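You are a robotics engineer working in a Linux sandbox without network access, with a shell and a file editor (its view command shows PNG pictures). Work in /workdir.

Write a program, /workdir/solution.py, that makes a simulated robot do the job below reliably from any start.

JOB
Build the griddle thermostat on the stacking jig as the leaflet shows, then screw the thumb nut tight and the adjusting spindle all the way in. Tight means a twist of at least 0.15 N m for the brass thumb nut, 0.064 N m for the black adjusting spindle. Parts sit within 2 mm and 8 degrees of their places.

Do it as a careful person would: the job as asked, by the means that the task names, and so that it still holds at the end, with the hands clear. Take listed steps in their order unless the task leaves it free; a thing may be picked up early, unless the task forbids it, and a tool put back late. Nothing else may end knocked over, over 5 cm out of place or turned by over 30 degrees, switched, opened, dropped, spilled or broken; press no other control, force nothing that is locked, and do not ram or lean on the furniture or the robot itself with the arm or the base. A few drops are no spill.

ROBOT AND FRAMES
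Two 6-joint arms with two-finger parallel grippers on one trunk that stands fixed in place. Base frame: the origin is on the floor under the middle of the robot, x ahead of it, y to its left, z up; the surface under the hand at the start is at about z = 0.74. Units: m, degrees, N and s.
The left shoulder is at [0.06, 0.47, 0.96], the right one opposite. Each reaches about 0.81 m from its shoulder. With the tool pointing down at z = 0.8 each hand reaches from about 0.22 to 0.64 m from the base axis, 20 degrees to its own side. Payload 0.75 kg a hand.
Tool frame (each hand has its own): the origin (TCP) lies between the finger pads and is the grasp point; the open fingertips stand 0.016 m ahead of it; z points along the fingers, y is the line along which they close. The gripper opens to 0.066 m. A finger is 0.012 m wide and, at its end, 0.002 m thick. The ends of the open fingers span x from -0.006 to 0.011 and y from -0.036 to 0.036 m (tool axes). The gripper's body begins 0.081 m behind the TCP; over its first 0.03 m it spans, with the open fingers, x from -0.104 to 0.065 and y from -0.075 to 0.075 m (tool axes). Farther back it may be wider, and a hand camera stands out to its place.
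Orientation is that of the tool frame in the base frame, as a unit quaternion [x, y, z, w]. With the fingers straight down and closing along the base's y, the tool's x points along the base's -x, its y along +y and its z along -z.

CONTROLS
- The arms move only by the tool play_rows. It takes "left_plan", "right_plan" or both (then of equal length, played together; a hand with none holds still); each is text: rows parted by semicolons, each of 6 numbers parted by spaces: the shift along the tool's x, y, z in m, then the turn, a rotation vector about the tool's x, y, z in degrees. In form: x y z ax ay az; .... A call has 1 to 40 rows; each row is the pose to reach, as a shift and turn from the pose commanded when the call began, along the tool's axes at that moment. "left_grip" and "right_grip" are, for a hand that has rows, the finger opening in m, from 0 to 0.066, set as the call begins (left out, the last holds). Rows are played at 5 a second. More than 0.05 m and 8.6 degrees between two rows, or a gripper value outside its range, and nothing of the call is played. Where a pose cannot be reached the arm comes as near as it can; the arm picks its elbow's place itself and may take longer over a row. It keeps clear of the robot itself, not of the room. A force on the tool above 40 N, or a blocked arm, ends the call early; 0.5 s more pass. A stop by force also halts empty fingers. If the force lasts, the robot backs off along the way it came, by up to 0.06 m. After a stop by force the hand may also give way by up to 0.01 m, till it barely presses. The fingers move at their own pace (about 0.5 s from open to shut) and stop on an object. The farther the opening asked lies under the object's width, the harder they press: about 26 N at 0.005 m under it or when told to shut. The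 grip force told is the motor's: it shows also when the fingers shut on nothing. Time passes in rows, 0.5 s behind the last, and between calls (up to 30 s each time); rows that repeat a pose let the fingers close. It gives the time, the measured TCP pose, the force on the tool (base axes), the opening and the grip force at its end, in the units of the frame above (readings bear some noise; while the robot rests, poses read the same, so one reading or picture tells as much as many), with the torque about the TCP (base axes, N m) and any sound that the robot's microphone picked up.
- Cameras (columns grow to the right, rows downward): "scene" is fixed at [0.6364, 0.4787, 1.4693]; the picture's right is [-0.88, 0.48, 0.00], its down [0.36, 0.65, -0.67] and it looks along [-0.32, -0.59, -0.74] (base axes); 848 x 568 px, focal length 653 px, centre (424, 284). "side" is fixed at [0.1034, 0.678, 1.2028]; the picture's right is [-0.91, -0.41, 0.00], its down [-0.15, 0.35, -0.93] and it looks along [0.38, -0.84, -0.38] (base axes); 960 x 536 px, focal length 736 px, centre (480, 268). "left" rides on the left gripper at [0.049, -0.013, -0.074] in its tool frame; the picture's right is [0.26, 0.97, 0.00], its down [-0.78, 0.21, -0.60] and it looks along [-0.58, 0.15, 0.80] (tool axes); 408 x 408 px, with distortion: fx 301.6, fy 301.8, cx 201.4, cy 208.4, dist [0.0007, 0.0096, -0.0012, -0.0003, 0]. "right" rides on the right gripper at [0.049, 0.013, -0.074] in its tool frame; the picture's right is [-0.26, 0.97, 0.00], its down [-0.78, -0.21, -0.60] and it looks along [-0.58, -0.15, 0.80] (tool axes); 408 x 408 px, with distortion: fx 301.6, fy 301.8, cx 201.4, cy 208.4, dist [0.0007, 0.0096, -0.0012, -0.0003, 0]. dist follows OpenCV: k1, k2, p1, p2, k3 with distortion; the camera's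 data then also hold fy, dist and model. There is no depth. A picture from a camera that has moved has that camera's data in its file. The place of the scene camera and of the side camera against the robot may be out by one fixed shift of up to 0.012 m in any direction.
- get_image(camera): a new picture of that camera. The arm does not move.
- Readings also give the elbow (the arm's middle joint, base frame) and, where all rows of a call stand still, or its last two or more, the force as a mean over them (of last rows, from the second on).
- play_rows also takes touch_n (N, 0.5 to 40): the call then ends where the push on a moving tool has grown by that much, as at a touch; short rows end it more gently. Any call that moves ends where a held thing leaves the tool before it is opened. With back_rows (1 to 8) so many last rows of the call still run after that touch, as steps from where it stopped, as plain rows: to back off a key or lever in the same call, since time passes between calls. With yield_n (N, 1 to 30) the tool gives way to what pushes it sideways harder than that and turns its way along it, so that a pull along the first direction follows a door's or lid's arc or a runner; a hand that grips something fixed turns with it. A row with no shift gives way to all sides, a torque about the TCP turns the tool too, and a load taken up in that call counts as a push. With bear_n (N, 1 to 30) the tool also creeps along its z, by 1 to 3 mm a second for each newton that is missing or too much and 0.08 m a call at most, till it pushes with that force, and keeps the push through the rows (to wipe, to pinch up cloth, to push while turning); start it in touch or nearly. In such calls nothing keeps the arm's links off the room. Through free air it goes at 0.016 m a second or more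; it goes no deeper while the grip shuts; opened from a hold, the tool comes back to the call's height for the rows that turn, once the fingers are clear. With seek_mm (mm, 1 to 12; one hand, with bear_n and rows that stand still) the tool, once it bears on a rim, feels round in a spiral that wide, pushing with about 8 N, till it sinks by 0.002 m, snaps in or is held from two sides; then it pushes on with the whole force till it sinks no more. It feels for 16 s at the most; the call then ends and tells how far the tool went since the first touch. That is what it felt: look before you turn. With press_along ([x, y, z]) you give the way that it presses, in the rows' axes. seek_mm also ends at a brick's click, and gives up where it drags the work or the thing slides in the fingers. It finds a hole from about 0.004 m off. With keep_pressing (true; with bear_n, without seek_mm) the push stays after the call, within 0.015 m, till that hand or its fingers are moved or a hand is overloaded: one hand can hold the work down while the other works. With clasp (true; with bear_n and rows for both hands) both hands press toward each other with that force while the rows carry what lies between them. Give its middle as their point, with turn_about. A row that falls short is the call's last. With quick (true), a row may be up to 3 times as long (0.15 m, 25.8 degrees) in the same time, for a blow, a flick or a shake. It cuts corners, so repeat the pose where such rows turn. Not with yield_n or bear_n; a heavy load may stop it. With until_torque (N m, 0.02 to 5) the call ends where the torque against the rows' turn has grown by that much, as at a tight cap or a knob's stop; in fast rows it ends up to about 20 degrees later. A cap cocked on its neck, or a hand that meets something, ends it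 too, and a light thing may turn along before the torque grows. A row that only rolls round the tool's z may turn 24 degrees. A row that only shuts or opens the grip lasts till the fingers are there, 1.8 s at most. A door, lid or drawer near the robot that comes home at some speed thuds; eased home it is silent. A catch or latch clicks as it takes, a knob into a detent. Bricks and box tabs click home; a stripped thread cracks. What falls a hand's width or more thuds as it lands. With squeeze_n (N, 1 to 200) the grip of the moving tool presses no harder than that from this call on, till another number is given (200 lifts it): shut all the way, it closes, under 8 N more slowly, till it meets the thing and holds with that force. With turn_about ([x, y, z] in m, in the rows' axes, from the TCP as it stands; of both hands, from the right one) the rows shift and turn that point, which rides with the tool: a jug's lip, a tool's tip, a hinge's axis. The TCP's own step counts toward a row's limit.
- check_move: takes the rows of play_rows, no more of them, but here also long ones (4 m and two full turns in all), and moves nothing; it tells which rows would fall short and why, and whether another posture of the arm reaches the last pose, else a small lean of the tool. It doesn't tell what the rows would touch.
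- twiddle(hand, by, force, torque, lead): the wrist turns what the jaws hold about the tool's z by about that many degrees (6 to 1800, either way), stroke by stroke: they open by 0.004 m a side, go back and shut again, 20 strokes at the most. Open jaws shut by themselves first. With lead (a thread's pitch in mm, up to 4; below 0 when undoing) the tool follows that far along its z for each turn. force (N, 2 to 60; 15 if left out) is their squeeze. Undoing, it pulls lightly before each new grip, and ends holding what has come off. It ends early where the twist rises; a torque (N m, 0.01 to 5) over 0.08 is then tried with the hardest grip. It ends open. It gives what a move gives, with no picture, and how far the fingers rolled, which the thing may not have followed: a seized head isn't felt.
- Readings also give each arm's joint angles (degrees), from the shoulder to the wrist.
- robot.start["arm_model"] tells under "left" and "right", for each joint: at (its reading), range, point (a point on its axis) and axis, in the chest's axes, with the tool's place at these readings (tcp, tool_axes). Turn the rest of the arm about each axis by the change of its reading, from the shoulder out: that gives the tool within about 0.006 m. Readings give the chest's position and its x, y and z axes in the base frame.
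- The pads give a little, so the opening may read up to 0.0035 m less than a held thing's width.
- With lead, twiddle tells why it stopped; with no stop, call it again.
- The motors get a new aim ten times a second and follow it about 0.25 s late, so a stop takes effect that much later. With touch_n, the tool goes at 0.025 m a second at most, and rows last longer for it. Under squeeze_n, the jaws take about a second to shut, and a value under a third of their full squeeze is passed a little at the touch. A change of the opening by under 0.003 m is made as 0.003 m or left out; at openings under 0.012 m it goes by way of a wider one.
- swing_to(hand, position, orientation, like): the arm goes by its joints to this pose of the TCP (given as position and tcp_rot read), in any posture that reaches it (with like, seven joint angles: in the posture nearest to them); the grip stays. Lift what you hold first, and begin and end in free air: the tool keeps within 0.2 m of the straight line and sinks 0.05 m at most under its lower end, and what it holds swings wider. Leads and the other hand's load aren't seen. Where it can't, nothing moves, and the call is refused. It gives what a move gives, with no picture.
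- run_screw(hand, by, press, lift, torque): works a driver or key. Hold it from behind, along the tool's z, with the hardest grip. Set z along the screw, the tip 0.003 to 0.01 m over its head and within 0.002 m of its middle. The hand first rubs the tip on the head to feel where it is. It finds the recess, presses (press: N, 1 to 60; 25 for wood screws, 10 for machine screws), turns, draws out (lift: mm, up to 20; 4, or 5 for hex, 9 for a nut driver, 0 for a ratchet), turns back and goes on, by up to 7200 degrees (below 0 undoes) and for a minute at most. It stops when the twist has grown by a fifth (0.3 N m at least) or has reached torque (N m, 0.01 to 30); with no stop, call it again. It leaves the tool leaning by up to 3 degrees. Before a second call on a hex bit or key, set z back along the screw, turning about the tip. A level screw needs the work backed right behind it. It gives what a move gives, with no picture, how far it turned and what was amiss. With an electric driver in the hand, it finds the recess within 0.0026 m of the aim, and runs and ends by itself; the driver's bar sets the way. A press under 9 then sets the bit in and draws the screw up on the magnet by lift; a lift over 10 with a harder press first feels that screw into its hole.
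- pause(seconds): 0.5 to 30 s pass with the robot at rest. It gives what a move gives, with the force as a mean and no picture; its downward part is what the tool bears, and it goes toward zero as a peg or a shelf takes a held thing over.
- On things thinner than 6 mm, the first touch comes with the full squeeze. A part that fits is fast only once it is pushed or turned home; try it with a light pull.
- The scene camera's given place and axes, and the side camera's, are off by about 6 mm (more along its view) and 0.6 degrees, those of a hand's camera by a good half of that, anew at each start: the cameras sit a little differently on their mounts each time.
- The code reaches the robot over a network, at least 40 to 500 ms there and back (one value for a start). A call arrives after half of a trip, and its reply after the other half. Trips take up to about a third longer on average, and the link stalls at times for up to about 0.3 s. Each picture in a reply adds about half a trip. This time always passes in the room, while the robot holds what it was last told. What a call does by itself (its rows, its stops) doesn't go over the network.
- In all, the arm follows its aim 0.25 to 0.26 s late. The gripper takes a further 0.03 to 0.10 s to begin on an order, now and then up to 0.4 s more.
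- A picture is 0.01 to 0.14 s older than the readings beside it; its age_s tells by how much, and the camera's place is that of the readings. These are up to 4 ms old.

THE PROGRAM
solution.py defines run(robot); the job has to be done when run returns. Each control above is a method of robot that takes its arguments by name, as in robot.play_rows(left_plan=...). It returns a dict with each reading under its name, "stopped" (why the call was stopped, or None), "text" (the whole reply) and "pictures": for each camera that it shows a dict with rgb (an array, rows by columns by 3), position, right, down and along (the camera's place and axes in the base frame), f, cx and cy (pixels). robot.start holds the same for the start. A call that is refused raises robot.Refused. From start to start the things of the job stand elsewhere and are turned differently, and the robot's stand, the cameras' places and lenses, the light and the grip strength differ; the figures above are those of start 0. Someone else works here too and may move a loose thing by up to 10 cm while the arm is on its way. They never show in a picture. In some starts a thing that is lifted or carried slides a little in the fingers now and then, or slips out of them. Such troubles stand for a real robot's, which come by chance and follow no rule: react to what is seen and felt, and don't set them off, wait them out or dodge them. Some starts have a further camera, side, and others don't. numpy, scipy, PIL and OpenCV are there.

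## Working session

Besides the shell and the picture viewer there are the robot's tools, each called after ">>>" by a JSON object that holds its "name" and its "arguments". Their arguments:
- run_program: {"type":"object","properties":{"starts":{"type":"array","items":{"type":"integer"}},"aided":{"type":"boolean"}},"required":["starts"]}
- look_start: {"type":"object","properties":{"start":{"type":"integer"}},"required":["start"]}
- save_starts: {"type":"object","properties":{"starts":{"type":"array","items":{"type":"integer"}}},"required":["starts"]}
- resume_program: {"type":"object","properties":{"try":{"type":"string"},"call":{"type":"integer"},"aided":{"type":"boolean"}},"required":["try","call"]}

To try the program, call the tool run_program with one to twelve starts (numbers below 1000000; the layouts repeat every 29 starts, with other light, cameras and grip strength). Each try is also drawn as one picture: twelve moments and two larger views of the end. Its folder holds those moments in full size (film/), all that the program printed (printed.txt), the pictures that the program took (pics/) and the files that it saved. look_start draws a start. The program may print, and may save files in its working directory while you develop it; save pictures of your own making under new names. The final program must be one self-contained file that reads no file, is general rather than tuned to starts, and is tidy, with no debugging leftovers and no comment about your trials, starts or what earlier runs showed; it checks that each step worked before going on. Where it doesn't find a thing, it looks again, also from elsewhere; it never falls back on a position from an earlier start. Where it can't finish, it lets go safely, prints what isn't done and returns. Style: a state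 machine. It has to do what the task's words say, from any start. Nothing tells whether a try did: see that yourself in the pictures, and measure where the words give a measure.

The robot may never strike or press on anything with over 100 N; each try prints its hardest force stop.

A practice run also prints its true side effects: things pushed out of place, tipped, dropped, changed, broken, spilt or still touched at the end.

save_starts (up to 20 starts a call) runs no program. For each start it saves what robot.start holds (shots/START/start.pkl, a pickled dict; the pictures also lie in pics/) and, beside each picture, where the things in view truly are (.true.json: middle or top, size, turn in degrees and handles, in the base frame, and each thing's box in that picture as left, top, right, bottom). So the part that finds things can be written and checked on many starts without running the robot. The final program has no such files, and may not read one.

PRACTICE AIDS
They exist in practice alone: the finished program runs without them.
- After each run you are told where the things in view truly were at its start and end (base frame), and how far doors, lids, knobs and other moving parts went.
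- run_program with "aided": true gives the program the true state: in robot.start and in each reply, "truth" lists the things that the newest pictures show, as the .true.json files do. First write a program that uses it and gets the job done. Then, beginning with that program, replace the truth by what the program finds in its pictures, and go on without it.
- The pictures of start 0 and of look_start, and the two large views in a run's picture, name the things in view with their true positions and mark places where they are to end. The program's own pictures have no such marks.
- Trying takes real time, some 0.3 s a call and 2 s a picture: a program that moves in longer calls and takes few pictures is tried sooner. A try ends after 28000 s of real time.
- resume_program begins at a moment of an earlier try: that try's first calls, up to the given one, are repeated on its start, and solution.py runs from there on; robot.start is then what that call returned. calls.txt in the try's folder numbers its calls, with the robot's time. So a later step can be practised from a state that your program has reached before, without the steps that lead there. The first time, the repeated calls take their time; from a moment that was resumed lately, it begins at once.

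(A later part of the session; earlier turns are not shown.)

```bash
cd /workdir && cat src/d_things.py src/e_belief.py
```

```text
# ---------------------------------------------------------------- the parts and fixtures (mm)

STEEL, BRASS, COPPER, WHITE, BROWN, BLACK, CREAM = range(7)


def screws(x0, x1, y, z):
    return [Rod(7.4, (z - 1, z + 0.1), at=(x, side * (y - 7))) for x in (x0 + 7, x1 - 7) for side in (-1, 1)]


def pin(d, height, cone, at):
    return [Rod(d, (0, height), STEEL, at), Rod((d, 2), (height, height + cone), STEEL, at)]


def strip(x0, x1, thick, stuff):
    return [Block((x0, x1), (-8, 8), (0, thick), stuff), Rod(20, (0, thick), stuff)]


def spring(tail, contact, stuff):
    return Shape(strip(0, 50, 1.1, stuff) + [Block((tail, 0), (-5, 5), (0, 1.1), stuff),
                                             Block((tail, tail + 1.1), (-5, 5), (1.1, 11), stuff),
                                             Rod(7, contact, STEEL, (44, 0))], [Rod(12.4, (0, 1.1))])


def finger(side):
    def y(*span):
        return sorted(0.4 + side * v for v in span)
    return Shape([Block((-22.6, 19.5), y(6, 26.5), (-40, 16), BLACK, top=((-1.5, 8.3), y(0, 1.5)))], step=1.5)


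def finger_root(side):
    return Shape([Block((-24, 27), sorted((side * 9, side * 70)), (-70, -42), BLACK,
                        top=((-24, 25), sorted((side * 6, side * 70))))], step=12)


SHAPES = {
    'jig': Shape([Block((-46, 78), (-29, 29), (-14, 0), STEEL)] + pin(5, 5.6, 2, (-22, 0))
                 + pin(6, 22.5, 3, (26, -11.6)) + pin(6, 22.5, 3, (26, 11.6)), marks=screws(-46, 78, 29, 0), step=2),
    'rack': Shape([Block((-62, 62), (-68, 68), (0, 8), CREAM), Block((-27, -21), (-54, 54), (8, 17), CREAM),
                   Block((11, 17), (-54, 54), (8, 17), CREAM)], marks=screws(-62, 62, 68, 8), step=2.5),
    'tray': Shape([Block((-70, 70), (-50, 50), (0, 8), CREAM), Block((-21, -15), (-40, -12), (8, 17), CREAM),
                   Block((25, 31), (-40, -12), (8, 17), CREAM), Rod(5.2, (8, 16), CREAM, (-38, 22)),
                   Rod(14, (8, 30), CREAM, (32, 22))], [Rod(7, (8, 30), at=(32, 22))],
                  marks=screws(-70, 70, 50, 8), step=2.5),
    'bracket': Shape(strip(-30, 62, 2.5, STEEL) + [Rod(6, (2.5, 43), STEEL), Rod((6, 4.4), (43, 44), STEEL),
                                                   Block((59.5, 62), (-12, 12), (0, 30.1), STEEL),
                                                   Block((59.5, 62), (-12, -8.6), (30.1, 35), STEEL),
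                                                   Block((59.5, 62), (8.6, 12), (30.1, 35), STEEL)],
                     [Rod(5.6, (0, 2.5), at=(-22, 0))]),
    'bimetal': Shape(strip(0, 50, 1.2, STEEL) + [Rod(7, (1.2, 9), WHITE, (44, 0))], [Rod(6.4, (0, 1.2))]),
    'brass': spring(-35, (1.1, 4.8), BRASS),
    'copper': spring(-26, (-3.8, 0), COPPER),
    'bridge': Shape(strip(0, 66, 2.4, STEEL) + [Rod(14.6, (2.4, 11.6), BRASS, (44, 0))],
                    [Rod(6.7, (0, 2.4)), Rod(6, (0, 11.6), at=(44, 0))]),
    'tube': Shape([Rod(11.8, (0, 26), BROWN)], [Rod(6.4, (0, 26))]),
    'ring': Shape([Rod(22, (0, 8), WHITE)], [Rod(12.3, (0, 8))]),
    'nut': Shape([Rod(13, (0, 3), BRASS), Rod(23.6, (3, 13), BRASS)], [Rod(6.9, (0, 13))]),
    'spindle': Shape([Rod(4.8, (0, 5), WHITE), Rod(5.2, (5, 18), STEEL), Rod(11, (18, 24), STEEL),
                      Rod(25, (24, 36), BLACK)]),
}
ROUND, TWO_ENDED = ('tube', 'ring', 'nut', 'spindle'), ('tube', 'ring')
FINGERS = {side: (finger(side), finger_root(side)) for side in (-1, 1)}


def resting(kind, tilt):
    R = rot_y(tilt * DEG)
    return pose([0, 0, TABLE_Z - (SHAPES[kind].P @ R[2]).min()], R)


RESTS = {kind: [resting(kind, tilt) for tilt in tilts] for kind, tilts in {
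    'bracket': (0,), 'bimetal': (0, 188.8), 'brass': (0, 175.6), 'copper': (-3.3, 172.5), 'bridge': (0, 191.1),
    'tube': (0, 90), 'ring': (0, 90), 'nut': (0, 180, 90), 'spindle': (67, 180)}.items()}


def rest_like(kind, T):
    """The pose of rest on the table that is most nearly the same way up as T."""
    if kind in ROUND:
        up = abs(T[2, 2]) if kind in TWO_ENDED else T[2, 2]
        return min(RESTS[kind], key=lambda R: abs(np.arccos(np.clip(up, -1, 1)) - tilt_of(R)))
    return max(RESTS[kind], key=lambda R: R[2, :3] @ T[2, :3])
# ---------------------------------------------------------------- what is believed of arms and things

def spread_of(shift, turn):
    """Six standard deviations from mm and degrees, each given as one number or as three."""
    return np.r_[np.broadcast_to(shift, 3) * MM, np.broadcast_to(turn, 3) * DEG]


def lever(arm):
    """Carries a nudge over to a point that lies this far from its centre."""
    A = np.eye(6)
    A[:3, 3:] = -skew(arm)
    return A


def both(R):
    return np.kron(np.eye(2), R)


class Thing:
    """A part or fixture. Its pose is kept in the base frame, or in the tool frame while it is held."""

    def __init__(self, kind, T):
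        self.kind, self.shape = kind, SHAPES[kind]
        self.own, self.holder, self.at = T, None, None

    @property
    def T(self):
        return self.holder.tool @ self.own if self.holder else self.own

    def state(self):
        return self.own

    def set(self, state, d):
        self.own = nudged(state, d)


class Belief:
    """One Gaussian over the errors of both arms and the poses of all things, fed with pictures."""

    SLOTS = 18
    TRACE_NOISE = np.diag(spread_of(0.08, 0.12) ** 2)

    def __init__(self, arms):
        self.arms, self.things = arms, []
        self.P = np.eye(len(arms) * 24 + self.SLOTS * 6)
        for k, arm in enumerate(arms):
            arm.at = np.arange(24) + 24 * k
            self.reset(arm.at, arm.DOUBT)
            arm.belief = self

    def reset(self, at, sigma):
        self.P[at], self.P[:, at] = 0, 0
        self.P[at, at] = sigma ** 2

    def add(self, thing, sigma):
        used = {t.at[0] for t in self.things}
        thing.at = np.arange(6) + next(k for k in range(48, len(self.P), 6) if k not in used)
        self.things.append(thing)
        self.reset(thing.at, sigma)
        return thing

    def put(self, thing, T, sigma, holder=None, on=None):
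        """Sets a thing's pose anew: held in a hand, resting on another thing, or alone."""
        thing.own, thing.holder = T, holder
        self.reset(thing.at, sigma)
        if on is not None:
            A = lever(T[:3, 3] - on.T[:3, 3])
            self.P[thing.at] += A @ self.P[on.at]
            self.P[:, thing.at] += self.P[:, on.at] @ A.T

    def loosen(self, thing, sigma):
        self.P[thing.at, thing.at] += sigma ** 2

    def fade(self, at, keep, sigma):
        self.P[at] *= keep
        self.P[:, at] *= keep
        self.P[at, at] += (1 - keep ** 2) * sigma ** 2

    def effect(self, thing, holder, point):
        """How the unknowns nudge a thing, or the hand that holds it, about a point."""
        A = np.zeros((6, len(self.P)))
        if holder:
            A[:, holder.at] = holder.effect(point)
        if thing:
            A[:, thing.at] = lever(point - thing.T[:3, 3]) @ both(holder.tool[:3, :3] if holder else np.eye(3))
        return A

    def bodies(self):
        """All that may show in a picture: shape, pose, thing and holder."""
        found = [(t.shape, t.T, t, t.holder) for t in self.things]
        for arm in self.arms:
            for side, shapes in FINGERS.items():
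                found += [(s, arm.finger_pose(side), None, arm) for s in shapes]
        return found

    def traces(self, view, arm):
        bodies = self.bodies()
        eye = view.T[:3, 3]
        near = [k for k, (shape, T, _, _) in enumerate(bodies)
                if unit(apply(T, shape.centre) - eye) @ view.T[:3, 2]
                > np.cos(0.8 + np.arcsin(min(1, shape.reach / norm(apply(T, shape.centre) - eye))))]
        found = []
        for k in near:
            shape, T, thing, holder = bodies[k]
            if norm(T[:3, 3] - eye) > 0.45 or shape.step > 0.01:
                continue
            trace = Trace(view, shape, T, [bodies[j][:2] for j in near if j != k])
            if thing is None:
                trace.weight = 1.0 * ((trace.own[:, 2] > -0.022) & (norm(trace.own_out) > 0))
            if np.count_nonzero(trace.weight > 0.5) >= 6:
                trace.body, trace.thing, trace.centre = k, thing, trace.P.mean(0)
                trace.A = self.effect(thing, holder, trace.centre) - arm.camera_effect(trace.centre, len(self.P))
                found.append(trace)
        return found

    def observe(self, view, arm):
        """Fits all that shows in a hand camera's picture. Gives each thing's match (0 to 1)."""
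        nodes = self.arms + self.things
        states = [n.state() for n in nodes]

        def move_to(d):
            for node, state in zip(nodes, states):
                node.set(state, d[node.at])
            view.T = arm.camera

        move_to(np.zeros(len(self.P)))
        d = self.first_guess(view, arm, move_to)
        traces = self.traces(view, arm)
        matches = {}
        for _ in range(2):
            d, H = self.settle(traces, d, move_to)
            matches.update({t.thing: t.quality for t in traces if t.thing})
            poor = [t for t in traces if t.quality < 0.3]
            if not poor:
                break
            traces = [t for t in traces if t not in poor]
        P = np.linalg.inv(H)
        self.P = (P + P.T) / 2
        return matches

    def first_guess(self, view, arm, move_to):
        """Slides each outline over the picture as far as it may be off, the largest first."""
        P, d = self.P.copy(), np.zeros(len(self.P))
        traces = self.traces(view, arm)
        for trace in sorted(traces, key=lambda t: (t.thing is not None, -t.weight.sum())):
            group = [t for t in traces if t.thing and not t.thing.holder] if arm.lost else [trace]
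            group = group if trace in group else [trace]
            C = (trace.centre - view.T[:3, 3]) @ view.T[:3, :3]
            A = np.c_[np.eye(2), -C[:2] / C[2]] @ view.T[:3, :3].T @ trace.A[:3] * view.f / C[2]
            doubt = np.sqrt(np.linalg.eigvalsh(A @ P @ A.T)[1])
            if doubt < 2:
                continue
            bodies = self.bodies()
            for t in group:
                t.place(bodies[t.body][1])
            shift, match = best_shift(group, int(min(3 * doubt, 55)), doubt)
            if match > 0.25:
                gain = P @ A.T @ np.linalg.inv(A @ P @ A.T + np.eye(2) * (1 + doubt / 15) ** 2)
                d, P = d + gain @ shift, P - gain @ A @ P
                move_to(d)
        self.guess = P
        return d

    def settle(self, traces, d, move_to):
        prior = np.linalg.inv(self.P)
        for t in traces:
            J = t.jacobian(t.centre)
            t.first = np.clip(1.5 * np.sqrt(np.mean(np.sum(J @ (t.A @ self.guess @ t.A.T) * J, 1))), 1.2, 6)
        for share in np.linspace(0, 1, 8):
            H, g = prior.copy(), -prior @ d
            bodies = self.bodies()
            for t in traces:
                t.place(bodies[t.body][1])
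                spread = t.first * (0.8 / t.first) ** share
                offset, weight = t.measure(spread)
                J = t.jacobian(t.centre)
                weighted = J.T * (weight * 0.3 / spread ** 2)
                damp = np.linalg.inv(np.eye(6) + weighted @ J @ self.TRACE_NOISE)
                H += t.A.T @ damp @ weighted @ J @ t.A
                g += t.A.T @ damp @ weighted @ offset
                t.quality = t.match @ t.weight / t.weight.sum()
            d = d + np.linalg.solve(H, g)
            move_to(d)
        return d, H
```

```bash
cd /workdir && cat src/f_arm.py src/g_plan.py
```

```text
# ---------------------------------------------------------------- the arms

UPPER_ARM, FOREARM, HAND, ELBOW_SET = 0.30588, 0.3, 0.19975, 11.31 * DEG
LOW = np.array([-175, -104, 18, -175, -105, -175]) * DEG
HIGH = np.array([175, 70, 178, 175, 126, 175]) * DEG
EASY_LOW = np.array([-175, -104, 18, -175, 8, -175]) * DEG
FULL_OPEN = 0.066


class Arm:
    """One arm: its readings, what is known of their errors, and moves that allow for sag and friction."""

    JOINT_DOUBT = np.array([1.5, 1.5, 2, 3, 3, 3]) * DEG
    LOCAL_DOUBT = spread_of(0.4, 0.1)
    DOUBT = np.r_[JOINT_DOUBT, spread_of(8, 0.5), spread_of(3.5, 0.5), LOCAL_DOUBT]

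    def __init__(self, robot, name):
        self.robot, self.name = robot, name
        self.side = s = 1 if name == 'left' else -1
        self.shoulder = np.array([0.06, 0.47 * s, 0.96])
        axes = np.array([[0.256 * s, 0.9667, 0], [-0.7756, 0.2052 * s, -0.597], [-0.577, 0.153 * s, 0.802]])
        u, _, vt = np.linalg.svd(axes.T)
        self.mount = pose([0.0486, -0.013 * s, -0.0738], u @ vt)
        self.offset, self.base, self.local = np.zeros(6), pose(self.shoulder), np.zeros(6)
        self.belief, self.q, self.lost = None, None, True
        self.read(robot.start)
        self.aim = self.q.copy()

    # The geometry.

    def chain(self, q):
        """The joints' places and axes and the tool's pose, from the shoulder."""
        s = self.side
        A = rot_z(-s * q[0])
        elbow = A @ rot_y(q[1] + ELBOW_SET)[:, 2] * UPPER_ARM
        B = A @ rot_y(q[1] + q[2])
        wrist = elbow + B[:, 2] * FOREARM
        C = B @ rot_z(-s * q[3])
        R = C @ rot_y(q[4]) @ rot_z(-s * q[5])
        return (np.array([0 * UP, 0 * UP, elbow, elbow, wrist, wrist]),
                np.array([-s * UP, A[:, 1], A[:, 1], -s * B[:, 2], C[:, 1], -s * R[:, 2]]),
                pose(wrist + R[:, 2] * HAND, R))

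    def tool_at(self, q):
        return nudged(self.base @ self.chain(q + self.offset)[2], self.local)

    def joints_for(self, T):
        """The readings at which the tool truly has this pose, or these poses; not a number out of reach."""
        back = inv(self.base)
        R = back[:3, :3] @ rot_exp(-self.local[3:]) @ T[..., :3, :3]
        wrist = apply(back, T[..., :3, 3] - self.local[:3]) - R[..., 2] * HAND
        c = (norm(wrist) ** 2 - UPPER_ARM ** 2 - FOREARM ** 2) / (2 * UPPER_ARM * FOREARM)
        turn, bend = np.arctan2(wrist[..., 1], wrist[..., 0]), np.arccos(np.where(np.abs(c) < 1, c, np.nan))
        lift = (np.arctan2(norm(wrist[..., :2]), wrist[..., 2])
                - np.arctan2(FOREARM * np.sin(bend), UPPER_ARM + FOREARM * c))
        across = np.stack([-np.sin(turn), np.cos(turn), 0 * turn], -1)
        along = cross(across, UP) * np.sin(lift + bend)[..., None] + UP * np.cos(lift + bend)[..., None]
        M = np.stack([cross(across, along), across, along], -2) @ R
        s = -self.side
        q = np.stack([s * turn, lift - ELBOW_SET, bend + ELBOW_SET, s * np.arctan2(M[..., 1, 2], M[..., 0, 2]),
                      np.arccos(np.clip(M[..., 2, 2], -1, 1)), s * np.arctan2(M[..., 2, 1], -M[..., 2, 0])], -1)
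        return wrap(q - self.offset)

    def ease(self, T):
        """How far, in degrees, the arm stays from its limits and from a straight wrist at these poses."""
        q = self.joints_for(T)
        return np.nan_to_num(np.minimum(q - EASY_LOW, HIGH - q).min(-1) / DEG, nan=-90)

    def finger_pose(self, side):
        return self.tool @ pose([0, side * self.opening / 2, 0])

    @property
    def camera(self):
        return self.tool @ self.mount

    # The unknowns, as the belief handles them.

    def state(self):
        return self.offset, self.base, self.mount, self.local

    def set(self, state, d):
        self.offset, self.base = state[0] + d[:6], nudged(state[1], d[6:12])
        self.mount, self.local = nudged(state[2], d[12:18]), state[3] + d[18:]
        self.tool = self.tool_at(self.q)

    def effect(self, point):
        places, axes, _ = self.chain(self.q + self.offset)
        axes = axes @ self.base[:3, :3].T
        joints = np.c_[cross(axes, point - apply(self.base, places)), axes].T
        return np.c_[joints, lever(point - self.base[:3, 3]), np.zeros((6, 6)), lever(point - self.tool[:3, 3])]

    def camera_effect(self, point, size):
        A = np.zeros((6, size))
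        A[:, self.at] = self.effect(point)
        A[:, self.at[12:18]] = lever(point - self.camera[:3, 3]) @ both(self.tool[:3, :3])
        return A

    # Readings and moves.

    def read(self, reply):
        """Takes the joint angles, refined by the finer reading of the tool's pose."""
        q = np.delete(reply[self.name + '_joint angles'], 2) * DEG
        told = pose(reply[self.name + '_position'] - self.shoulder,
                    Rotation.from_quat(reply[self.name + '_tcp_rot']).as_matrix())
        places, axes, T = self.chain(q)
        weight = 1 / spread_of(0.03, 0.04)
        J = np.c_[cross(axes, T[:3, 3] - places), axes].T * weight[:, None]
        q = q + np.linalg.solve(J.T @ J + np.eye(6) / (0.04 * DEG) ** 2, J.T @ (gap(told, T) * weight))
        if self.belief:
            keep = np.exp(-norm(q - self.q) / (40 * DEG))
            self.local = self.local * keep
            self.belief.fade(self.at[18:], keep, self.LOCAL_DOUBT)
        self.q, self.tool, self.reply = q, self.tool_at(q), reply
        self.opening = reply[self.name + '_opening']

    def give(self, q):
        """For each joint: the aim's lead that bears the arm's weight, and the lead that friction takes."""
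        places, axes, T = self.chain(q)
        elbow, wrist = places[2], places[4]
        masses = ((0.8, elbow * 0.7, 2), (0.7, elbow + (wrist - elbow) * 0.6, 4), (0.75, apply(T, [0, 0, -0.115]), 6))
        load = sum(np.sum(axes * cross(at - places, -9.81 * m * UP), 1) * (np.arange(6) < n) for m, at, n in masses)
        sag = -load * np.array([0, 0.17, 0.16, 0.55, 0.55, 0])
        friction = np.array([0.25, 0.15, 0.15, 0.12, 0.12, 0.35]) + np.abs(load) * np.array([0, 0.087, 0.09, 0, 0, 0])
        return sag * DEG, friction * DEG

    def told(self, q):
        return shifted(self.chain(q)[2], self.shoulder)

    def anchor(self):
        """Makes the commanded pose known again, without moving."""
        self.aim = np.clip(self.q + self.give(self.q)[0], LOW + 0.01, HIGH - 0.01)
        T = self.told(self.aim)
        self.read(self.robot.swing_to(hand=self.name, position=T[:3, 3].tolist(),
                                      orientation=Rotation.from_matrix(T[:3, :3]).as_quat().tolist(),
                                      like=np.insert(self.aim / DEG, 2, 0).tolist()))

    def play(self, aims, grip=None, **options):
        """Plays joint aims as rows. False if the robot stopped on the way."""
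        steps = [self.aim]
        for aim in np.clip(aims, LOW + 0.005, HIGH - 0.005):
            d = gap(self.told(aim), self.told(steps[-1]))
            n = int(max(norm(d[:3]) / 0.045, norm(d[3:]) / (8 * DEG))) + 1
            steps += list(np.linspace(steps[-1], aim, n + 1)[1:])
        if grip is not None:
            options[self.name + '_grip'] = float(np.clip(grip, 0, FULL_OPEN))
        for k in range(1, len(steps), 40):
            back = inv(self.told(self.aim))
            rows = [back @ self.told(q) for q in steps[k:k + 40]]
            plan = ';'.join(' '.join('%.6f' % v for v in np.r_[T[:3, 3], rot_log(T[:3, :3]) / DEG]) for T in rows)
            self.read(self.robot.play_rows(**{self.name + '_plan': plan}, **options))
            self.aim = steps[k:k + 40][-1]
            if self.reply['stopped']:
                print('%s arm stopped: %s' % (self.name, self.reply['stopped']))
                self.anchor()
                return False
        return True

    def follow(self, path, grip=None, rest=True, **options):
        """Takes the joints along a path. With rest, the aim is then left where they do not creep."""
        aims, last = [], self.q
        for q in path:
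            sag, friction = self.give(q)
            aims.append(q + sag + friction * np.clip((q - last) / (0.04 * DEG), -1, 1))
            last = q
        aims += [aims[-1]] * 2 + [last + sag] * rest
        return self.play(aims, grip, **options)

    def line(self, T, step=0.02):
        """The joint path along a straight line to a pose of the tool, or None."""
        d = gap(T, self.tool)
        n = int(max(norm(d[:3]) / step, norm(d[3:]) / (6 * DEG))) + 1
        path = self.joints_for(np.array([nudged(self.tool, d * k / n) for k in range(1, n + 1)]))
        return None if np.isnan(path).any() else path

    def swing(self, q, grip=None):
        n = int(max(np.abs(q - self.q) / (np.array([3, 3, 4, 7, 6, 7.5]) * DEG))) + 1
        return self.follow(np.linspace(self.q, q, n + 1)[1:], grip)

    def jaws(self, opening, **options):
        return self.play([self.aim] * 3, opening, **options)

    def view(self):
        view = View(self.robot.get_image(camera=self.name)['pictures'][self.name])
        view.T = self.camera
        return view
# ---------------------------------------------------------------- choosing grips

TIP = np.array([3.4, 0.4, 16]) * MM
DOWN = np.diag([-1.0, 1.0, -1.0])
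JAW = Block((-22.6, 19.5), (6, 26.5), (-40, 16), BLACK, top=((-1.5, 8.3), (0, 1.5)))
JAW_ROOT = Block((-24, 27), (6, 42), (-81, -40), BLACK)
BODY = Block((-104, 65), (-75, 75), (-190, -81), BLACK)


class Grip:
    """A way to hold a part: the middle of the fingertips lies at a point of it, the hand leans about the jaws' line."""

    def __init__(self, point, turn, lean, width, worth=0.0):
        R = rot_z(turn * DEG) @ rot_y(lean * DEG) @ DOWN
        self.T = pose(np.array(point) * MM - R @ TIP, R)
        self.point, self.turn, self.lean, self.width, self.worth = point, turn, lean, width * MM, worth


def hand_room(tool, opening, cloud):
    """The least gaps of the fingers and of the rest of the hand to a cloud of points, and of the fingers to the table."""
    Q = apply(inv(tool), cloud)
    half = np.c_[Q[:, 0], np.abs(Q[:, 1] - TIP[1]) - opening / 2, Q[:, 2]]
    near = norm(half) < 0.07
    fingers = JAW.depth(half[near]).min(initial=1)
    rest = min(BODY.depth(Q).min(initial=1), JAW_ROOT.depth(half).min(initial=1),
               apply(tool, BODY.corner.reshape(-1, 3))[:, 2].min() - TABLE_Z)
    tips = JAW.corner.reshape(-1, 3) + [0, opening / 2, 0]
    return fingers, rest, apply(tool, np.r_[tips, tips * [1, -1, 1]])[:, 2].min() - TABLE_Z


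def cloud_of(things, near, radius=0.22):
    P = np.concatenate([apply(t.T, np.r_[t.shape.skin, t.shape.P[::2]]) for t in things])
    return P[norm(P[:, :2] - near[:2]) < radius]


def camera_aimed(arm, target, distance, slant, around, roll):
    """The tool's pose from which its camera shows the target in the clear part of the picture."""
    R = rot_z(around) @ rot_y(slant) @ DOWN @ rot_z(roll) @ rot_x(-12 * DEG)
    eye = target + rot_z(around) @ rot_y(slant) @ UP * distance
    return pose(eye, R) @ inv(arm.mount)


LEANS = [s * a for a in (0, 8, 14, 20, 25, 30, 35, 40, 45, 50, 55) for s in (1, -1)][1:]


def lean_worth(lean):
    return (lean > 0) - abs(lean) / 12


def grips_across(points, turns, width, worth=0.0):
    return [Grip(p, turn, lean, width, worth + lean_worth(lean))
            for p in points for turn in turns for lean in LEANS]


def edge_grips(places):
    """Grips on a strip's edges, with the lowest corner of the fingers more or less far under it."""
    return [Grip((x, 0, 4.9 * np.sin(abs(lean) * DEG) - depth), turn, lean, 16, worth - loss + lean_worth(lean))
            for x, worth in places for depth, loss in ((3, 0), (2.1, 1), (1.4, 3))
            for turn in (0, 180) for lean in LEANS]


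GRIPS = {
    'bracket': grips_across([(0, 0, 20)], range(0, 360, 15), 6),
    'bimetal': edge_grips(((11, -0.5), (14, 0), (17, -0.5))),
    'brass': edge_grips(((11, -0.5), (14, 0), (17, -0.5))),
    'copper': edge_grips(((11, -0.5), (14, 0), (17, -0.5), (21, -1.5))),
    'bridge': edge_grips(((13, 0), (17, 0), (22, -0.5), (27, -1.5))),
    'tube': grips_across([(0, 0, 14)], [0], 11.8),
    'ring': grips_across([(0, 0, 3.2)], [0], 22),
    'nut': grips_across([(0, 0, 6)], [0], 23.6),
    'spindle': grips_across([(0, 0, 28)], [0], 25),
}


def like_poses(kind, T):
    """The poses in which a part looks the same as at T, with its y axis level."""
    if kind not in ROUND:
        return np.array([T])
    if abs(T[2, 2]) > 0.95:
        found = [T @ pose(R=rot_z(a * DEG)) for a in range(0, 360, 10)]
    else:
        found = [T @ pose(R=rot_z(np.arctan2(T[2, 1], T[2, 0]) + a)) for a in (0, np.pi)]
    if kind in TWO_ENDED:
        found += [S @ pose(2 * SHAPES[kind].centre, DOWN) for S in found]
    return np.array(found)


def reach_score(arm, tools):
    """How well the arm gets to these poses from above: 0 at best."""
    above = tools.copy()
    above[..., 2, 3] += 0.07
    ease = np.minimum(arm.ease(tools), arm.ease(above))
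    low = (tools[..., 2:3, :3] @ BODY.corner.reshape(-1, 3).T).min((-1, -2)) + tools[..., 2, 3] - TABLE_Z
    return np.where((ease > 4) & (low > 5 * MM), np.minimum(ease - 14, 0) * 0.6, -np.inf)


def room_score(tool, opening, cloud):
    fingers, rest, table = np.min([hand_room(shifted(tool, h * MM * UP), opening, cloud) for h in (2, 14)], 0) / MM
    if fingers < 0.8 or rest < 6 or table < 1.8:
        return -np.inf
    return min(fingers - 4, 0) * 1.5 + min(rest - 20, 0) * 0.4


class Stance:
    """How well each arm can use each grip on a part at one place."""

    def __init__(self, arms, kind, T, others, play):
        self.grips, self.poses, self.play = GRIPS[kind], like_poses(kind, T), play
        self.tools = self.poses @ np.array([g.T for g in self.grips])[:, None]
        self.scores = np.array([reach_score(arm, self.tools) for arm in arms])
        self.others, self.cloud, self.checked = others, None, set()

    def best(self):
        return self.scores.max(2)

    def check(self, arm, grip):
        """Takes the hand's room into the best score of this arm and grip. False if it was in already."""
        at = grip, self.scores[arm, grip].argmax()
        if at in self.checked:
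            return False
        if self.cloud is None:
            self.cloud = cloud_of(self.others, self.poses[0, :3, 3])
        self.checked.add(at)
        self.scores[(slice(None),) + at] += room_score(self.tools[at], self.grips[grip].width + self.play, self.cloud)
        return True

    def pose_for(self, arm, grip):
        return self.poses[self.scores[arm, grip].argmax()]


class Carry:
    """The best arm and grip for taking a part from one stance to another."""

    def __init__(self, arms, begin, end, floor=-np.inf):
        worth = np.array([g.worth for g in begin.grips])
        while True:
            total = begin.best() + end.best() + worth
            at = np.unravel_index(total.argmax(), total.shape)
            self.score = total[at]
            if self.score <= floor or not (end.check(*at) or begin.check(*at)):
                break
        self.arm, self.grip = arms[at[0]], begin.grips[at[1]]
        self.start, self.to = begin.pose_for(*at), end.pose_for(*at)


def resting_places(part, others, goal):
    """Poses on free table where the part could be laid down the same way up, each with its detour, least first."""
    rest = rest_like(part.kind, part.T)
    cloud = cloud_of(others, goal, 1)[::3, :2]
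    upright = part.kind in ROUND and abs(rest[2, 2]) > 0.95
    spots = np.array(list(itertools.product(np.arange(0.27, 0.56, 0.035), np.arange(-0.35, 0.36, 0.035))))
    detours = 10 * norm(spots - goal[:2]) + 5 * norm(spots - part.T[:2, 3])
    for detour, (x, y) in zip(np.sort(detours), spots[detours.argsort()]):
        near = cloud[norm(cloud - (x, y)) < 0.08]
        for yaw in range(0, 1 if upright else 360, 30):
            T = pose(R=rot_z(yaw * DEG)) @ rest
            T[:2, 3] += (x, y) - apply(T, part.shape.centre)[:2]
            outline = apply(T, part.shape.P[::12])[:, :2]
            if not len(near) or norm(outline[:, None] - near).min() > 0.022:
                yield detour, T


def plan_carry(arms, part, goal, things):
    """The next carry that brings the part to its goal, and whether it ends there."""
    others = [t for t in things if t is not part]
    begin, end = Stance(arms, part.kind, part.T, others, 9 * MM), Stance(arms, part.kind, goal, others, 6 * MM)
    best, direct = Carry(arms, begin, end), True
    floor = best.score
    for count, (detour, T) in enumerate(resting_places(part, others, goal[:3, 3]) if floor < -12 else ()):
        if floor > -12 - count / 10:
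            break
        halfway, cost = Stance(arms, part.kind, T, others, 9 * MM), 4 + detour
        first = Carry(arms, begin, halfway, floor + cost)
        if first.score > floor + cost:
            score = first.score + Carry(arms, halfway, end, floor + cost - first.score).score - cost
            if score > floor:
                floor, best, direct = score, first, False
    return (best, direct) if floor > -np.inf else (None, False)
```

```bash
cd /workdir && cat dev/lib.py dev/harness.py solution.py; cat dev/plot.py; ls runs
```

```text
import sys,pickle,glob,json,os,time
sys.path.insert(0,'/workdir/dev')
from plot import *
for f in sorted(glob.glob('/workdir/src/*.py')):exec(compile(open(f).read(),f,'exec'))
np.set_printoptions(suppress=True,linewidth=200,precision=2)
NAMES={'stud bracket':'bracket','grey bimetal strip':'bimetal','brown ceramic tube':'tube','white ceramic ring':'ring','brass contact spring':'brass','copper contact spring':'copper','steel top bridge':'bridge','brass thumb nut':'nut','black adjusting spindle':'spindle'}
SHIFT={2:(.05,0),24:(.05,0),23:(.1,0),3:(0,-.05),6:(0,-.05),7:(0,-.05),10:(0,-.05),15:(0,-.05),20:(0,-.1),26:(0,-.2)}
U6=np.array([1e3]*3+[57.296]*3)
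def truth(start):
    th={}
    for f in glob.glob(f'/workdir/shots/{start%29}/pics/*.true.json'):
        for t in json.load(open(f))['things']:
            if t['name'] in NAMES:th[(t['name'],tuple(t['centre']))]=t
    return list(th.values())
def true_pose(t):
    n=NAMES[t['name']];sh=SHAPES[n];R=rot_z(t['yaw']*DEG);c=(sh.P.min(0)+sh.P.max(0))/2
    if n=='spindle':R=rot_z((t['yaw']-90)*DEG)@rot_y(t['tilt']*DEG)
    if n=='copper':R=R@rot_y(-t['tilt']*DEG)
    return pose(np.array(t['centre'])-R@c,R)
def seed(B,start):
    off=np.r_[SHIFT.get(start%29,(0,0)),0];Rm=rot_z(-np.pi/2);out={}
    for n,p in(('jig',(0.492,-0.008,0.754)),('rack',(0.472,0.176,0.74)),('tray',(0.492,-0.230,0.74))):
        out[n]=[B.add(Thing(n,pose(p+off,Rm)),spread_of((2,2,.05),(.03,.03,.5)))]
    for t in truth(start):
        n=NAMES[t['name']];T=true_pose(t);flat=t['tilt']==0
        if flat:T[2,3]=t['foot_top_z'][0]
        out.setdefault(n,[]).append(B.add(Thing(n,T),spread_of((1,1,.15),(.2,.2,2)) if flat else spread_of(1.5,3)))
    return out
def draw(view,bodies,scale=2,box=None,gamma=0.8):
    im=cv2.resize((255*(view.rgb/255.)**gamma).astype(np.uint8),None,fx=scale,fy=scale,interpolation=cv2.INTER_CUBIC)
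    items=[b[:2] for b in bodies]
    for k,(sh,T) in enumerate(items):
        if (T[:3,3]-view.T[:3,3])@view.T[:3,2]<0:continue
        t=Trace(view,sh,T,[o for j,o in enumerate(items) if j!=k])
        for u in t.uv:cv2.circle(im,tuple(np.round(((u+0.5)*scale-0.5)*16).astype(int)),int(8+2*scale),(255,0,0),-1,cv2.LINE_AA,4)
    if box is not None:
        x,y,r=[int(v*scale) for v in box];im=cv2.copyMakeBorder(im,r,r,r,r,0);x=np.clip(x,0,im.shape[1]-2*r);y=np.clip(y,0,im.shape[0]-2*r);im=im[y:y+2*r,x:x+2*r]
    return im
from lib import *
class Rob:
    def __init__(s,r):s.r=r;s.start=r.start;s.n=0;s.Refused=r.Refused
    def __getattr__(s,k):
        if k.startswith('__'):raise AttributeError(k)
        f=getattr(s.r,k)
        def g(**kw):
            o=f(**kw);s.n+=1;s.last=o;return o
        return g
def start_no():return int(os.getcwd().split('start')[-1].split('_')[0])
class X:
    def __init__(s,robot):
        s.robot=Rob(robot);s.A={h:Arm(s.robot,h) for h in('left','right')};s.B=Belief(list(s.A.values()));s.TH=seed(s.B,start_no());s.k=0;s.shots=[];s.moves=[]
        s.jig=s.TH['jig'][0]
    def save(s,name):
        for a in s.A.values():a.robot=None
        d=dict(s.__dict__);d.pop('robot');d['shots']=[]
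        pickle.dump(dict(A={h:{k:v for k,v in a.__dict__.items() if k not in('belief','reply')} for h,a in s.A.items()},P=s.B.P,TH=[(t.kind,t.own,t.holder and t.holder.name,t.at) for t in s.B.things]),open(name+'.pkl','wb'))
        for a in s.A.values():a.robot=s.robot
        print('CHECKPOINT',name,'call',s.robot.n)
    def load(s,path):
        d=pickle.load(open(path,'rb'));s.B.P=d['P']
        for h,a in s.A.items():a.__dict__.update(d['A'][h]);a.robot=s.robot;a.read(s.robot.start)
        for t,(k,own,h,at) in zip(s.B.things,d['TH']):t.own=own;t.holder=h and s.A[h];t.at=at
    def look(s,a,tag='',show=True):
        v=a.view();T0=a.camera;m=s.B.observe(v,a);a.lost=False;s.v=v
        if show:print('  look',s.k,tag,a.name[0],gap(a.camera,T0)*U6,' '.join('%s %.2f'%(t.kind[:5],x) for t,x in m.items()))
        cv2.imwrite('o%03d.jpg'%s.k,draw(v,s.B.bodies(),2)[...,::-1]);cv2.imwrite('r%03d.png'%s.k,v.rgb[...,::-1]);s.k+=1
        return m
    def calibrate(s):
        log=[];c=s.jig.T[:3,3];P0=s.B.P.copy()
        for a in s.A.values():
            a.anchor();sd=a.side
            for tg,dist,sl,ar,ro in((c+[-.04,.08*sd,0],.27,12,130*sd,0),(c+[-.05,.15*sd,0],.22,10,150*sd,60),(c+[-.1,.05*sd,0],.22,25,100*sd,120),(c+[0,.03*sd,0],.2,35,160*sd,200),(c+[-.03,.1*sd,0],.2,20,60*sd,270)):
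                best=max(((min(a.ease(T),15)-abs(wrap((r-ro)*DEG))*3,r,T) for r in range(0,360,15) for T in[camera_aimed(a,tg,dist,sl*DEG,ar*DEG,r*DEG)]),key=lambda x:x[0])
                if a.ease(best[2])<3:print('skip view');continue
                a.swing(a.joints_for(best[2]));s.look(a,'cal',False);log.append((a,s.v,a.reply))
            s.park(a)
        now={a:a.reply for a in s.A.values()}
        s.B.P=P0
        for a,v,o in log:
            for b in s.A.values():b.read(o)
            m=s.B.observe(v,a);print('cal',a.name,' '.join('%s %.2f'%(t.kind[:5],x) for t,x in m.items()))
        for a,o in now.items():a.read(o);print(a.name,a.offset/DEG,gap(a.base,pose(a.shoulder))*U6)
    def park(s,a):
        T=pose([0.26,0.33*a.side,0.95],rot_z(0)@DOWN);a.swing(a.joints_for(T))
    def st(s,a,T,tag=''):
        o=a.reply;print('  ',tag,'n',s.robot.n,'err',gap(a.tool,T)*U6,'F',o[a.name+'_ft_force'],'op %.1f'%(a.opening*1e3),'gf',o[a.name+'_gripper_force'],[l for l in o['text'].split('\n') if 'sound' in l.lower() or 'heard' in l.lower()] or '')
    def to(s,a,T,tag='',step=0.02,**kw):
        q0=a.q;p=a.line(T,step);ok=a.follow(p,**kw);s.st(a,T,tag);s.moves.append((a.name,q0,p[-1],a.q,a.aim,tag));return ok
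    def over(s,a,T,z=0.87,grip=None):
        tip=apply(a.tool,TIP)[2]
        if tip<z-0.02:a.follow(a.line(shifted(a.tool,UP*(z-tip))))
        a.swing(a.joints_for(shifted(T,UP*(z-apply(T,TIP)[2]))),grip)
    def best(s,a,T,g,sym,opening,skip,prefer=None):
        cloud=cloud_of([t for t in s.B.things if t not in skip],T[:3,3]);out=[]
        for ph in(range(0,360,10) if sym else[0]):
            Tp=T@pose(R=rot_z(ph*DEG));tool=Tp@g.T;e=min(a.ease(tool),a.ease(shifted(tool,UP*0.07)))
            if e>3:f,r,tb=hand_room(tool,opening,cloud);out.append((min(e,15)+min(f*1e3,6)*3+min(r*1e3,15)+e*0.01,ph,e,f,r,tb))
        if not out:return None
        b=max(out);print('   best',a.name,'phi',b[1],'ease %.1f'%b[2],np.array(b[3:])*1e3);return pose(R=rot_z(b[1]*DEG))
    def pick(s,a,th,g,sym=False,**kw):
        S=s.best(a,th.T,g,sym,g.width+0.01,[th]);th.own=th.own@S
        goal=lambda h:shifted(th.T@g.T,UP*h)
        s.over(a,goal(0),grip=g.width+0.012)
        for h in(0.035,0.012):
            s.to(a,goal(h),'pre');s.look(a,'pre')
        s.to(a,goal(0.003),'near',step=0.004)
        if norm(gap(a.tool,goal(.003))[:2])>0.7*MM:s.to(a,goal(0.003),'near')
        s.to(a,goal(0),'at',step=0.002);a.jaws(0,**kw);s.st(a,goal(0),'closed')
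        own=inv(a.tool)@th.T;c=apply(own,np.array(g.point)*MM);own[1,3]-=c[1]-TIP[1]
        s.B.put(th,own,spread_of((1,.5,1),(3,4,2)),holder=a)
        s.to(a,shifted(a.tool,UP*0.03),'lift',step=0.006);s.look(a,'held');print('   in hand moved',gap(th.own,own)*U6,'vs plan',gap(th.own,inv(g.T))*U6)
    def take(s,a,th,g,start,**kw):
        if th.kind in ROUND:s.B.put(th,start,spread_of((1,1,.15),(.2,.2,.01)) if tilt_of(start)<.1 else spread_of(1,2))
        goal=lambda h:shifted(th.T@g.T,UP*h)
        s.over(a,goal(0),grip=g.width+0.009)
        for h in(0.04,0.014):
            s.to(a,goal(h),'pre');s.look(a,'pre')
        s.to(a,goal(0.004),'near',step=0.004)
        for i in range(3):
            s.to(a,goal(-0.0003),'at',step=0.002);e=gap(a.tool,goal(0))
            if norm(e[:2])<1.2*MM and -1.5*MM<e[2]<0.7*MM:break
        a.jaws(0,**kw);s.st(a,goal(0),'closed')
        own=inv(a.tool)@th.T;c=apply(own,np.array(g.point)*MM);own[1,3]-=c[1]-TIP[1]
        s.B.put(th,own,spread_of((1,.5,1),(3,4,2)),holder=a)
        s.to(a,shifted(a.tool,UP*0.03),'lift',step=0.006);s.look(a,'held');print('   in hand moved',gap(th.own,own)*U6,'vs plan',gap(th.own,inv(g.T))*U6)
    def stack(s,th,z,mouth,arms=None):
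        br=s.TH['bracket'][0];t0=time.time()
        axis=lambda:pose(br.T[:3,3]*[1,1,0]+UP*(s.jig.T[2,3]+z*MM),rot_z(yaw_of(br.T)))
        while True:
            c,direct=plan_carry(arms or list(s.A.values()),th,axis(),s.B.things);a,g,start,to=c.arm,c.grip,c.start,c.to;S=inv(axis())@to
            print('==',th.kind,a.name,direct,'score %.1f'%c.score,np.array(g.point),g.turn,g.lean,to[:3,3]*1e3,'%.1fs'%(time.time()-t0))
            for b in s.A.values():
                if b is not a and abs(b.tool[1,3])<0.28:s.park(b)
            s.take(a,th,g,start)
            if direct:break
            s.over(a,to@inv(th.own),0.83)
            for h in(12,4,-1):s.to(a,shifted(to,UP*h*MM)@inv(th.own),'lay',step=0.004)
            a.follow([a.q],grip=g.width+0.008);T=to.copy();T[:2,3]=th.T[:2,3];s.B.put(th,T,spread_of((1,1,.3),(.5,.5,2)))
            s.to(a,shifted(a.tool,UP*0.04),'up',step=0.008);s.look(a,'after')
        def goal(h):
            T=shifted(axis()@S,UP*h*MM)
            if th.kind in ROUND:
                tool=T@g.T;now=tool@th.own;w=cross(now[:3,2],UP);tool=turned_about(tool,now[:3,3],rot_exp(w));return shifted(tool,T[:3,3]-now[:3,3])
            return T@inv(th.own)
        def pe(tag):
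            e=gap(th.T,axis()@S)*U6;print('     ',tag,'part',e,'tilt %.1f'%(tilt_of(th.T)/DEG));return e
        top=44-z
        s.over(a,goal(0),0.85)
        for h in(top+25,top+8):
            s.to(a,goal(h),'hover',step=0.008);s.B.loosen(th,spread_of(.3,.5));s.look(a,'hover');pe('hover')
        m=mouth-z
        s.enter(a,th,lambda h:goal(m+h),lambda:apply(axis(),UP*m*MM),pe)
        s.B.loosen(th,spread_of(.5,2));s.look(a,'in');e=pe('in')
        for h in list(np.arange(m-14,3,-12))+[-1]:
            s.to(a,goal(h),'down',step=0.003,rest=False);e=pe('down')
        s.B.loosen(th,spread_of(.5,2));s.look(a,'seated');e=pe('seated')
        s.a,s.g,s.goal,s.pe=a,g,goal,pe
        if th.kind=='nut':return
        a.follow([a.q],grip=g.width+0.006);s.B.put(th,axis()@S,spread_of((.3,.3,.5),(.5,.5,.01 if th.kind in ROUND else 1.5)),on=br);s.B.loosen(br,spread_of((.3,.3,0),(0,0,.5)))
        s.to(a,shifted(a.tool,UP*(0.815-apply(a.tool,TIP)[2])),'up',step=0.008);s.look(a,'after');pe('after')
        pickle.dump(s.moves,open('moves.pkl','wb'))
    def enter(s,a,th,goal,mouth,pe,depth=4.5):
        for attempt in range(8):
            s.to(a,goal(3),'near',step=0.004)
            if attempt%2==0:s.look(a,'near')
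            for k in range(5):
                p=th.T[:3,3];J=a.effect(p)[:3,[0,1,4]];d=np.linalg.solve(J,mouth()-p);miss=(J[:,[0,2]]@d[[0,2]]);h=(p-mouth())[2]
                ms=np.abs(d[[0,2]])*norm(J.T[[0,2]]);print('       miss',ms*1e3,'h %.1f'%(h*1e3))
                if (ms<0.45*MM).all() and h>0.3*MM:break
                q=a.q.copy();q[[0,4]]+=d[[0,2]]*(ms>0.3*MM)
                if h+miss[2]<0.8*MM:q[1]+=(2.5*MM-h-miss[2])/J[2,1]
                q0=a.q;a.follow([q]);s.moves.append((a.name,q0,q,a.q,a.aim,'trim'))
            q=a.q.copy();q[1]+=(mouth()[2]-depth*MM-th.T[2,3])/J[2,1]
            a.follow(np.linspace(a.q,q,5)[1:],rest=False);e=(th.T[:3,3]-mouth())*1e3;print('     ENTER',attempt,e,a.reply[a.name+'_ft_force'])
            if e[2]<-1.7:return True
    def cone(s,a,g,centre,psi):return pose(centre,rot_z(psi))@g.T
    def cone_range(s,a,g,centre,m=5):
        mid=np.arctan2(*(a.shoulder-centre)[1::-1])+(np.pi if g.lean<0 else 0)
        ps=mid+np.arange(-90,91,2)*DEG;ok=a.ease(np.array([s.cone(a,g,centre,p) for p in ps]))>m
        return ps[ok].max(),ps[ok].min()
    def stroke(s,a,g,centre,p0,p1,n=None,**kw):
        n=n or int(abs(p1-p0)/(6*DEG))+1
        path=a.joints_for(np.array([s.cone(a,g,centre,p) for p in np.linspace(p0,p1,n+1)[1:]]));a.follow(path,**kw)
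        T=a.tool@inv(g.T);o=a.reply
        print('    stroke n',s.robot.n,'off',(T[:3,3]-centre)*1e3,'psi err %.2f'%(wrap(yaw_of(T)-p1)/DEG),'tilt %.1f'%(tilt_of(T)/DEG),'F',o[a.name+'_ft_force'],'M',o[a.name+'_torque'],'op %.1f'%(a.opening*1e3),[l for l in o['text'].split('\n') if ':' not in l or l.split(':')[0].split('_')[0].split(' ')[0] not in('t','left','right','chest')] or '')
import sys
sys.path.insert(0,'/workdir/dev')
from harness import *
def run(robot):
    x=X(robot);x.load('/workdir/runs/017_start0/s4.pkl');x.robot.n=307;TH=x.TH
    a=x.A['right'];th=TH['nut'][0];br=TH['bracket'][0];g=Grip((0,0,6.5),0,-20,23.6)
    x.take(a,th,g,th.T@x.best(a,th.T,g,True,0.033,[th]))
    top=lambda:br.T[:3,3]*[1,1,0]+UP*(x.jig.T[2,3]+0.044)
    p0,p1=x.cone_range(a,g,top(),7);print(p0/DEG,p1/DEG)
    def goal(h):
        tool=x.cone(a,g,top(),p0);now=tool@th.own;return shifted(tool,top()+UP*h*MM-now[:3,3])
    x.over(a,goal(0),0.85)
    for h in(20,8):x.to(a,goal(h),'hover',step=0.008);x.look(a,'hover');print((th.T[:3,3]-top())*1e3,tilt_of(th.T)/DEG)
    old=x.to
    for attempt in range(1):
        x.to(a,goal(3),'near',step=0.004);x.look(a,'near')
        for k in range(8):
            p=th.T[:3,3];J=a.effect(p)[:3,[0,1,4]];d=np.linalg.solve(J,top()-p);miss=(J[:,[0,2]]@d[[0,2]]);h=(p-top())[2]
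            ms=np.abs(d[[0,2]])*norm(J.T[[0,2]]);print('       miss',ms*1e3,'h %.1f'%(h*1e3))
            if (ms<0.4*MM).all() and h>0.3*MM:break
            q=a.q.copy();q[[0,4]]+=d[[0,2]]*(ms>0.3*MM)
            if h+miss[2]<0.8*MM:q[1]+=(2.5*MM-h-miss[2])/J[2,1]
            a.follow([q])
        q=a.q.copy();q[1]+=(top()[2]-5*MM-th.T[2,3])/J[2,1]
        a.follow(np.linspace(a.q,q,5)[1:],rest=False);print('ENTER',(th.T[:3,3]-top())*1e3,a.reply['right_ft_force'])
    x.look(a,'on');x.save('on')
    g.T=inv(th.own);g.T=pose(R=rot_z(yaw_of(th.T)-p0))@g.T
    z=th.T[2,3]
    for i in range(8):
        c=np.r_[top()[:2],z]
        x.stroke(a,g,c-UP*0.003,p0,p1,rest=False)
        a.follow([a.q],grip=0.031)
        T=pose(c);x.B.put(th,T,spread_of((.5,.5,1),(2,2,.01)),on=br)
        x.stroke(a,g,c,p1,p0);x.look(a);print('NUT',(th.T[:3,3]-top())*1e3,tilt_of(th.T)/DEG,[ (t['centre'],t['yaw'],t['tilt']) for t in x.robot.last.get('truth',[]) if 'nut' in t['name']]);z=th.T[2,3]
        a.jaws(0)
    a.jaws(0.031);x.save('turned')
import numpy as np, cv2
COL=[(200,0,0),(0,150,0),(0,0,220),(200,120,0),(160,0,160),(0,150,150),(0,0,0)]
def plot(series,title='',w=500,h=300,line=True):
    im=np.full((h,w,3),255,np.uint8)
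    X=np.concatenate([np.asarray(s[0],float) for s in series]);Y=np.concatenate([np.asarray(s[1],float) for s in series])
    x0,x1,y0,y1=X.min(),X.max()+1e-9,Y.min(),Y.max()+1e-9
    f=lambda x,y:(int(50+(x-x0)/(x1-x0)*(w-60)),int(h-20-(y-y0)/(y1-y0)*(h-40)))
    for v in np.linspace(y0,y1,5):cv2.line(im,f(x0,v),f(x1,v),(225,225,225));cv2.putText(im,'%.3g'%v,(0,f(x0,v)[1]+4),0,0.38,(0,0,0))
    for v in np.linspace(x0,x1,5):cv2.putText(im,'%.3g'%v,(f(v,y0)[0]-15,h-4),0,0.38,(0,0,0))
    for k,(x,y) in enumerate(series):
        P=[f(a,b) for a,b in zip(x,y)]
        for p in P:cv2.circle(im,p,2,COL[k%7],-1)
        if line:cv2.polylines(im,[np.array(P)],False,COL[k%7],1,cv2.LINE_AA)
    cv2.putText(im,title,(55,12),0,0.45,(0,0,0));return im
def grid(ims,n,path=None):
    h=max(i.shape[0] for i in ims);w=max(i.shape[1] for i in ims)
    ims=[cv2.copyMakeBorder(i,0,h-i.shape[0],0,w-i.shape[1],0) for i in ims]
    while len(ims)%n:ims.append(ims[0]*0)
    m=np.vstack([np.hstack(ims[k:k+n]) for k in range(0,len(ims),n)])
    if path:cv2.imwrite(path,m[...,::-1])
    return m
003_start0
004_start0
005_start0
005_start1
006_start2
007_start3
008_start0
008_start6
009_start0
009_start6
010_start0
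011_start0
011_start1
011_start2
012_start0
013_start0
014_start0
015_start0
016_start0
017_start0
018_start0
```

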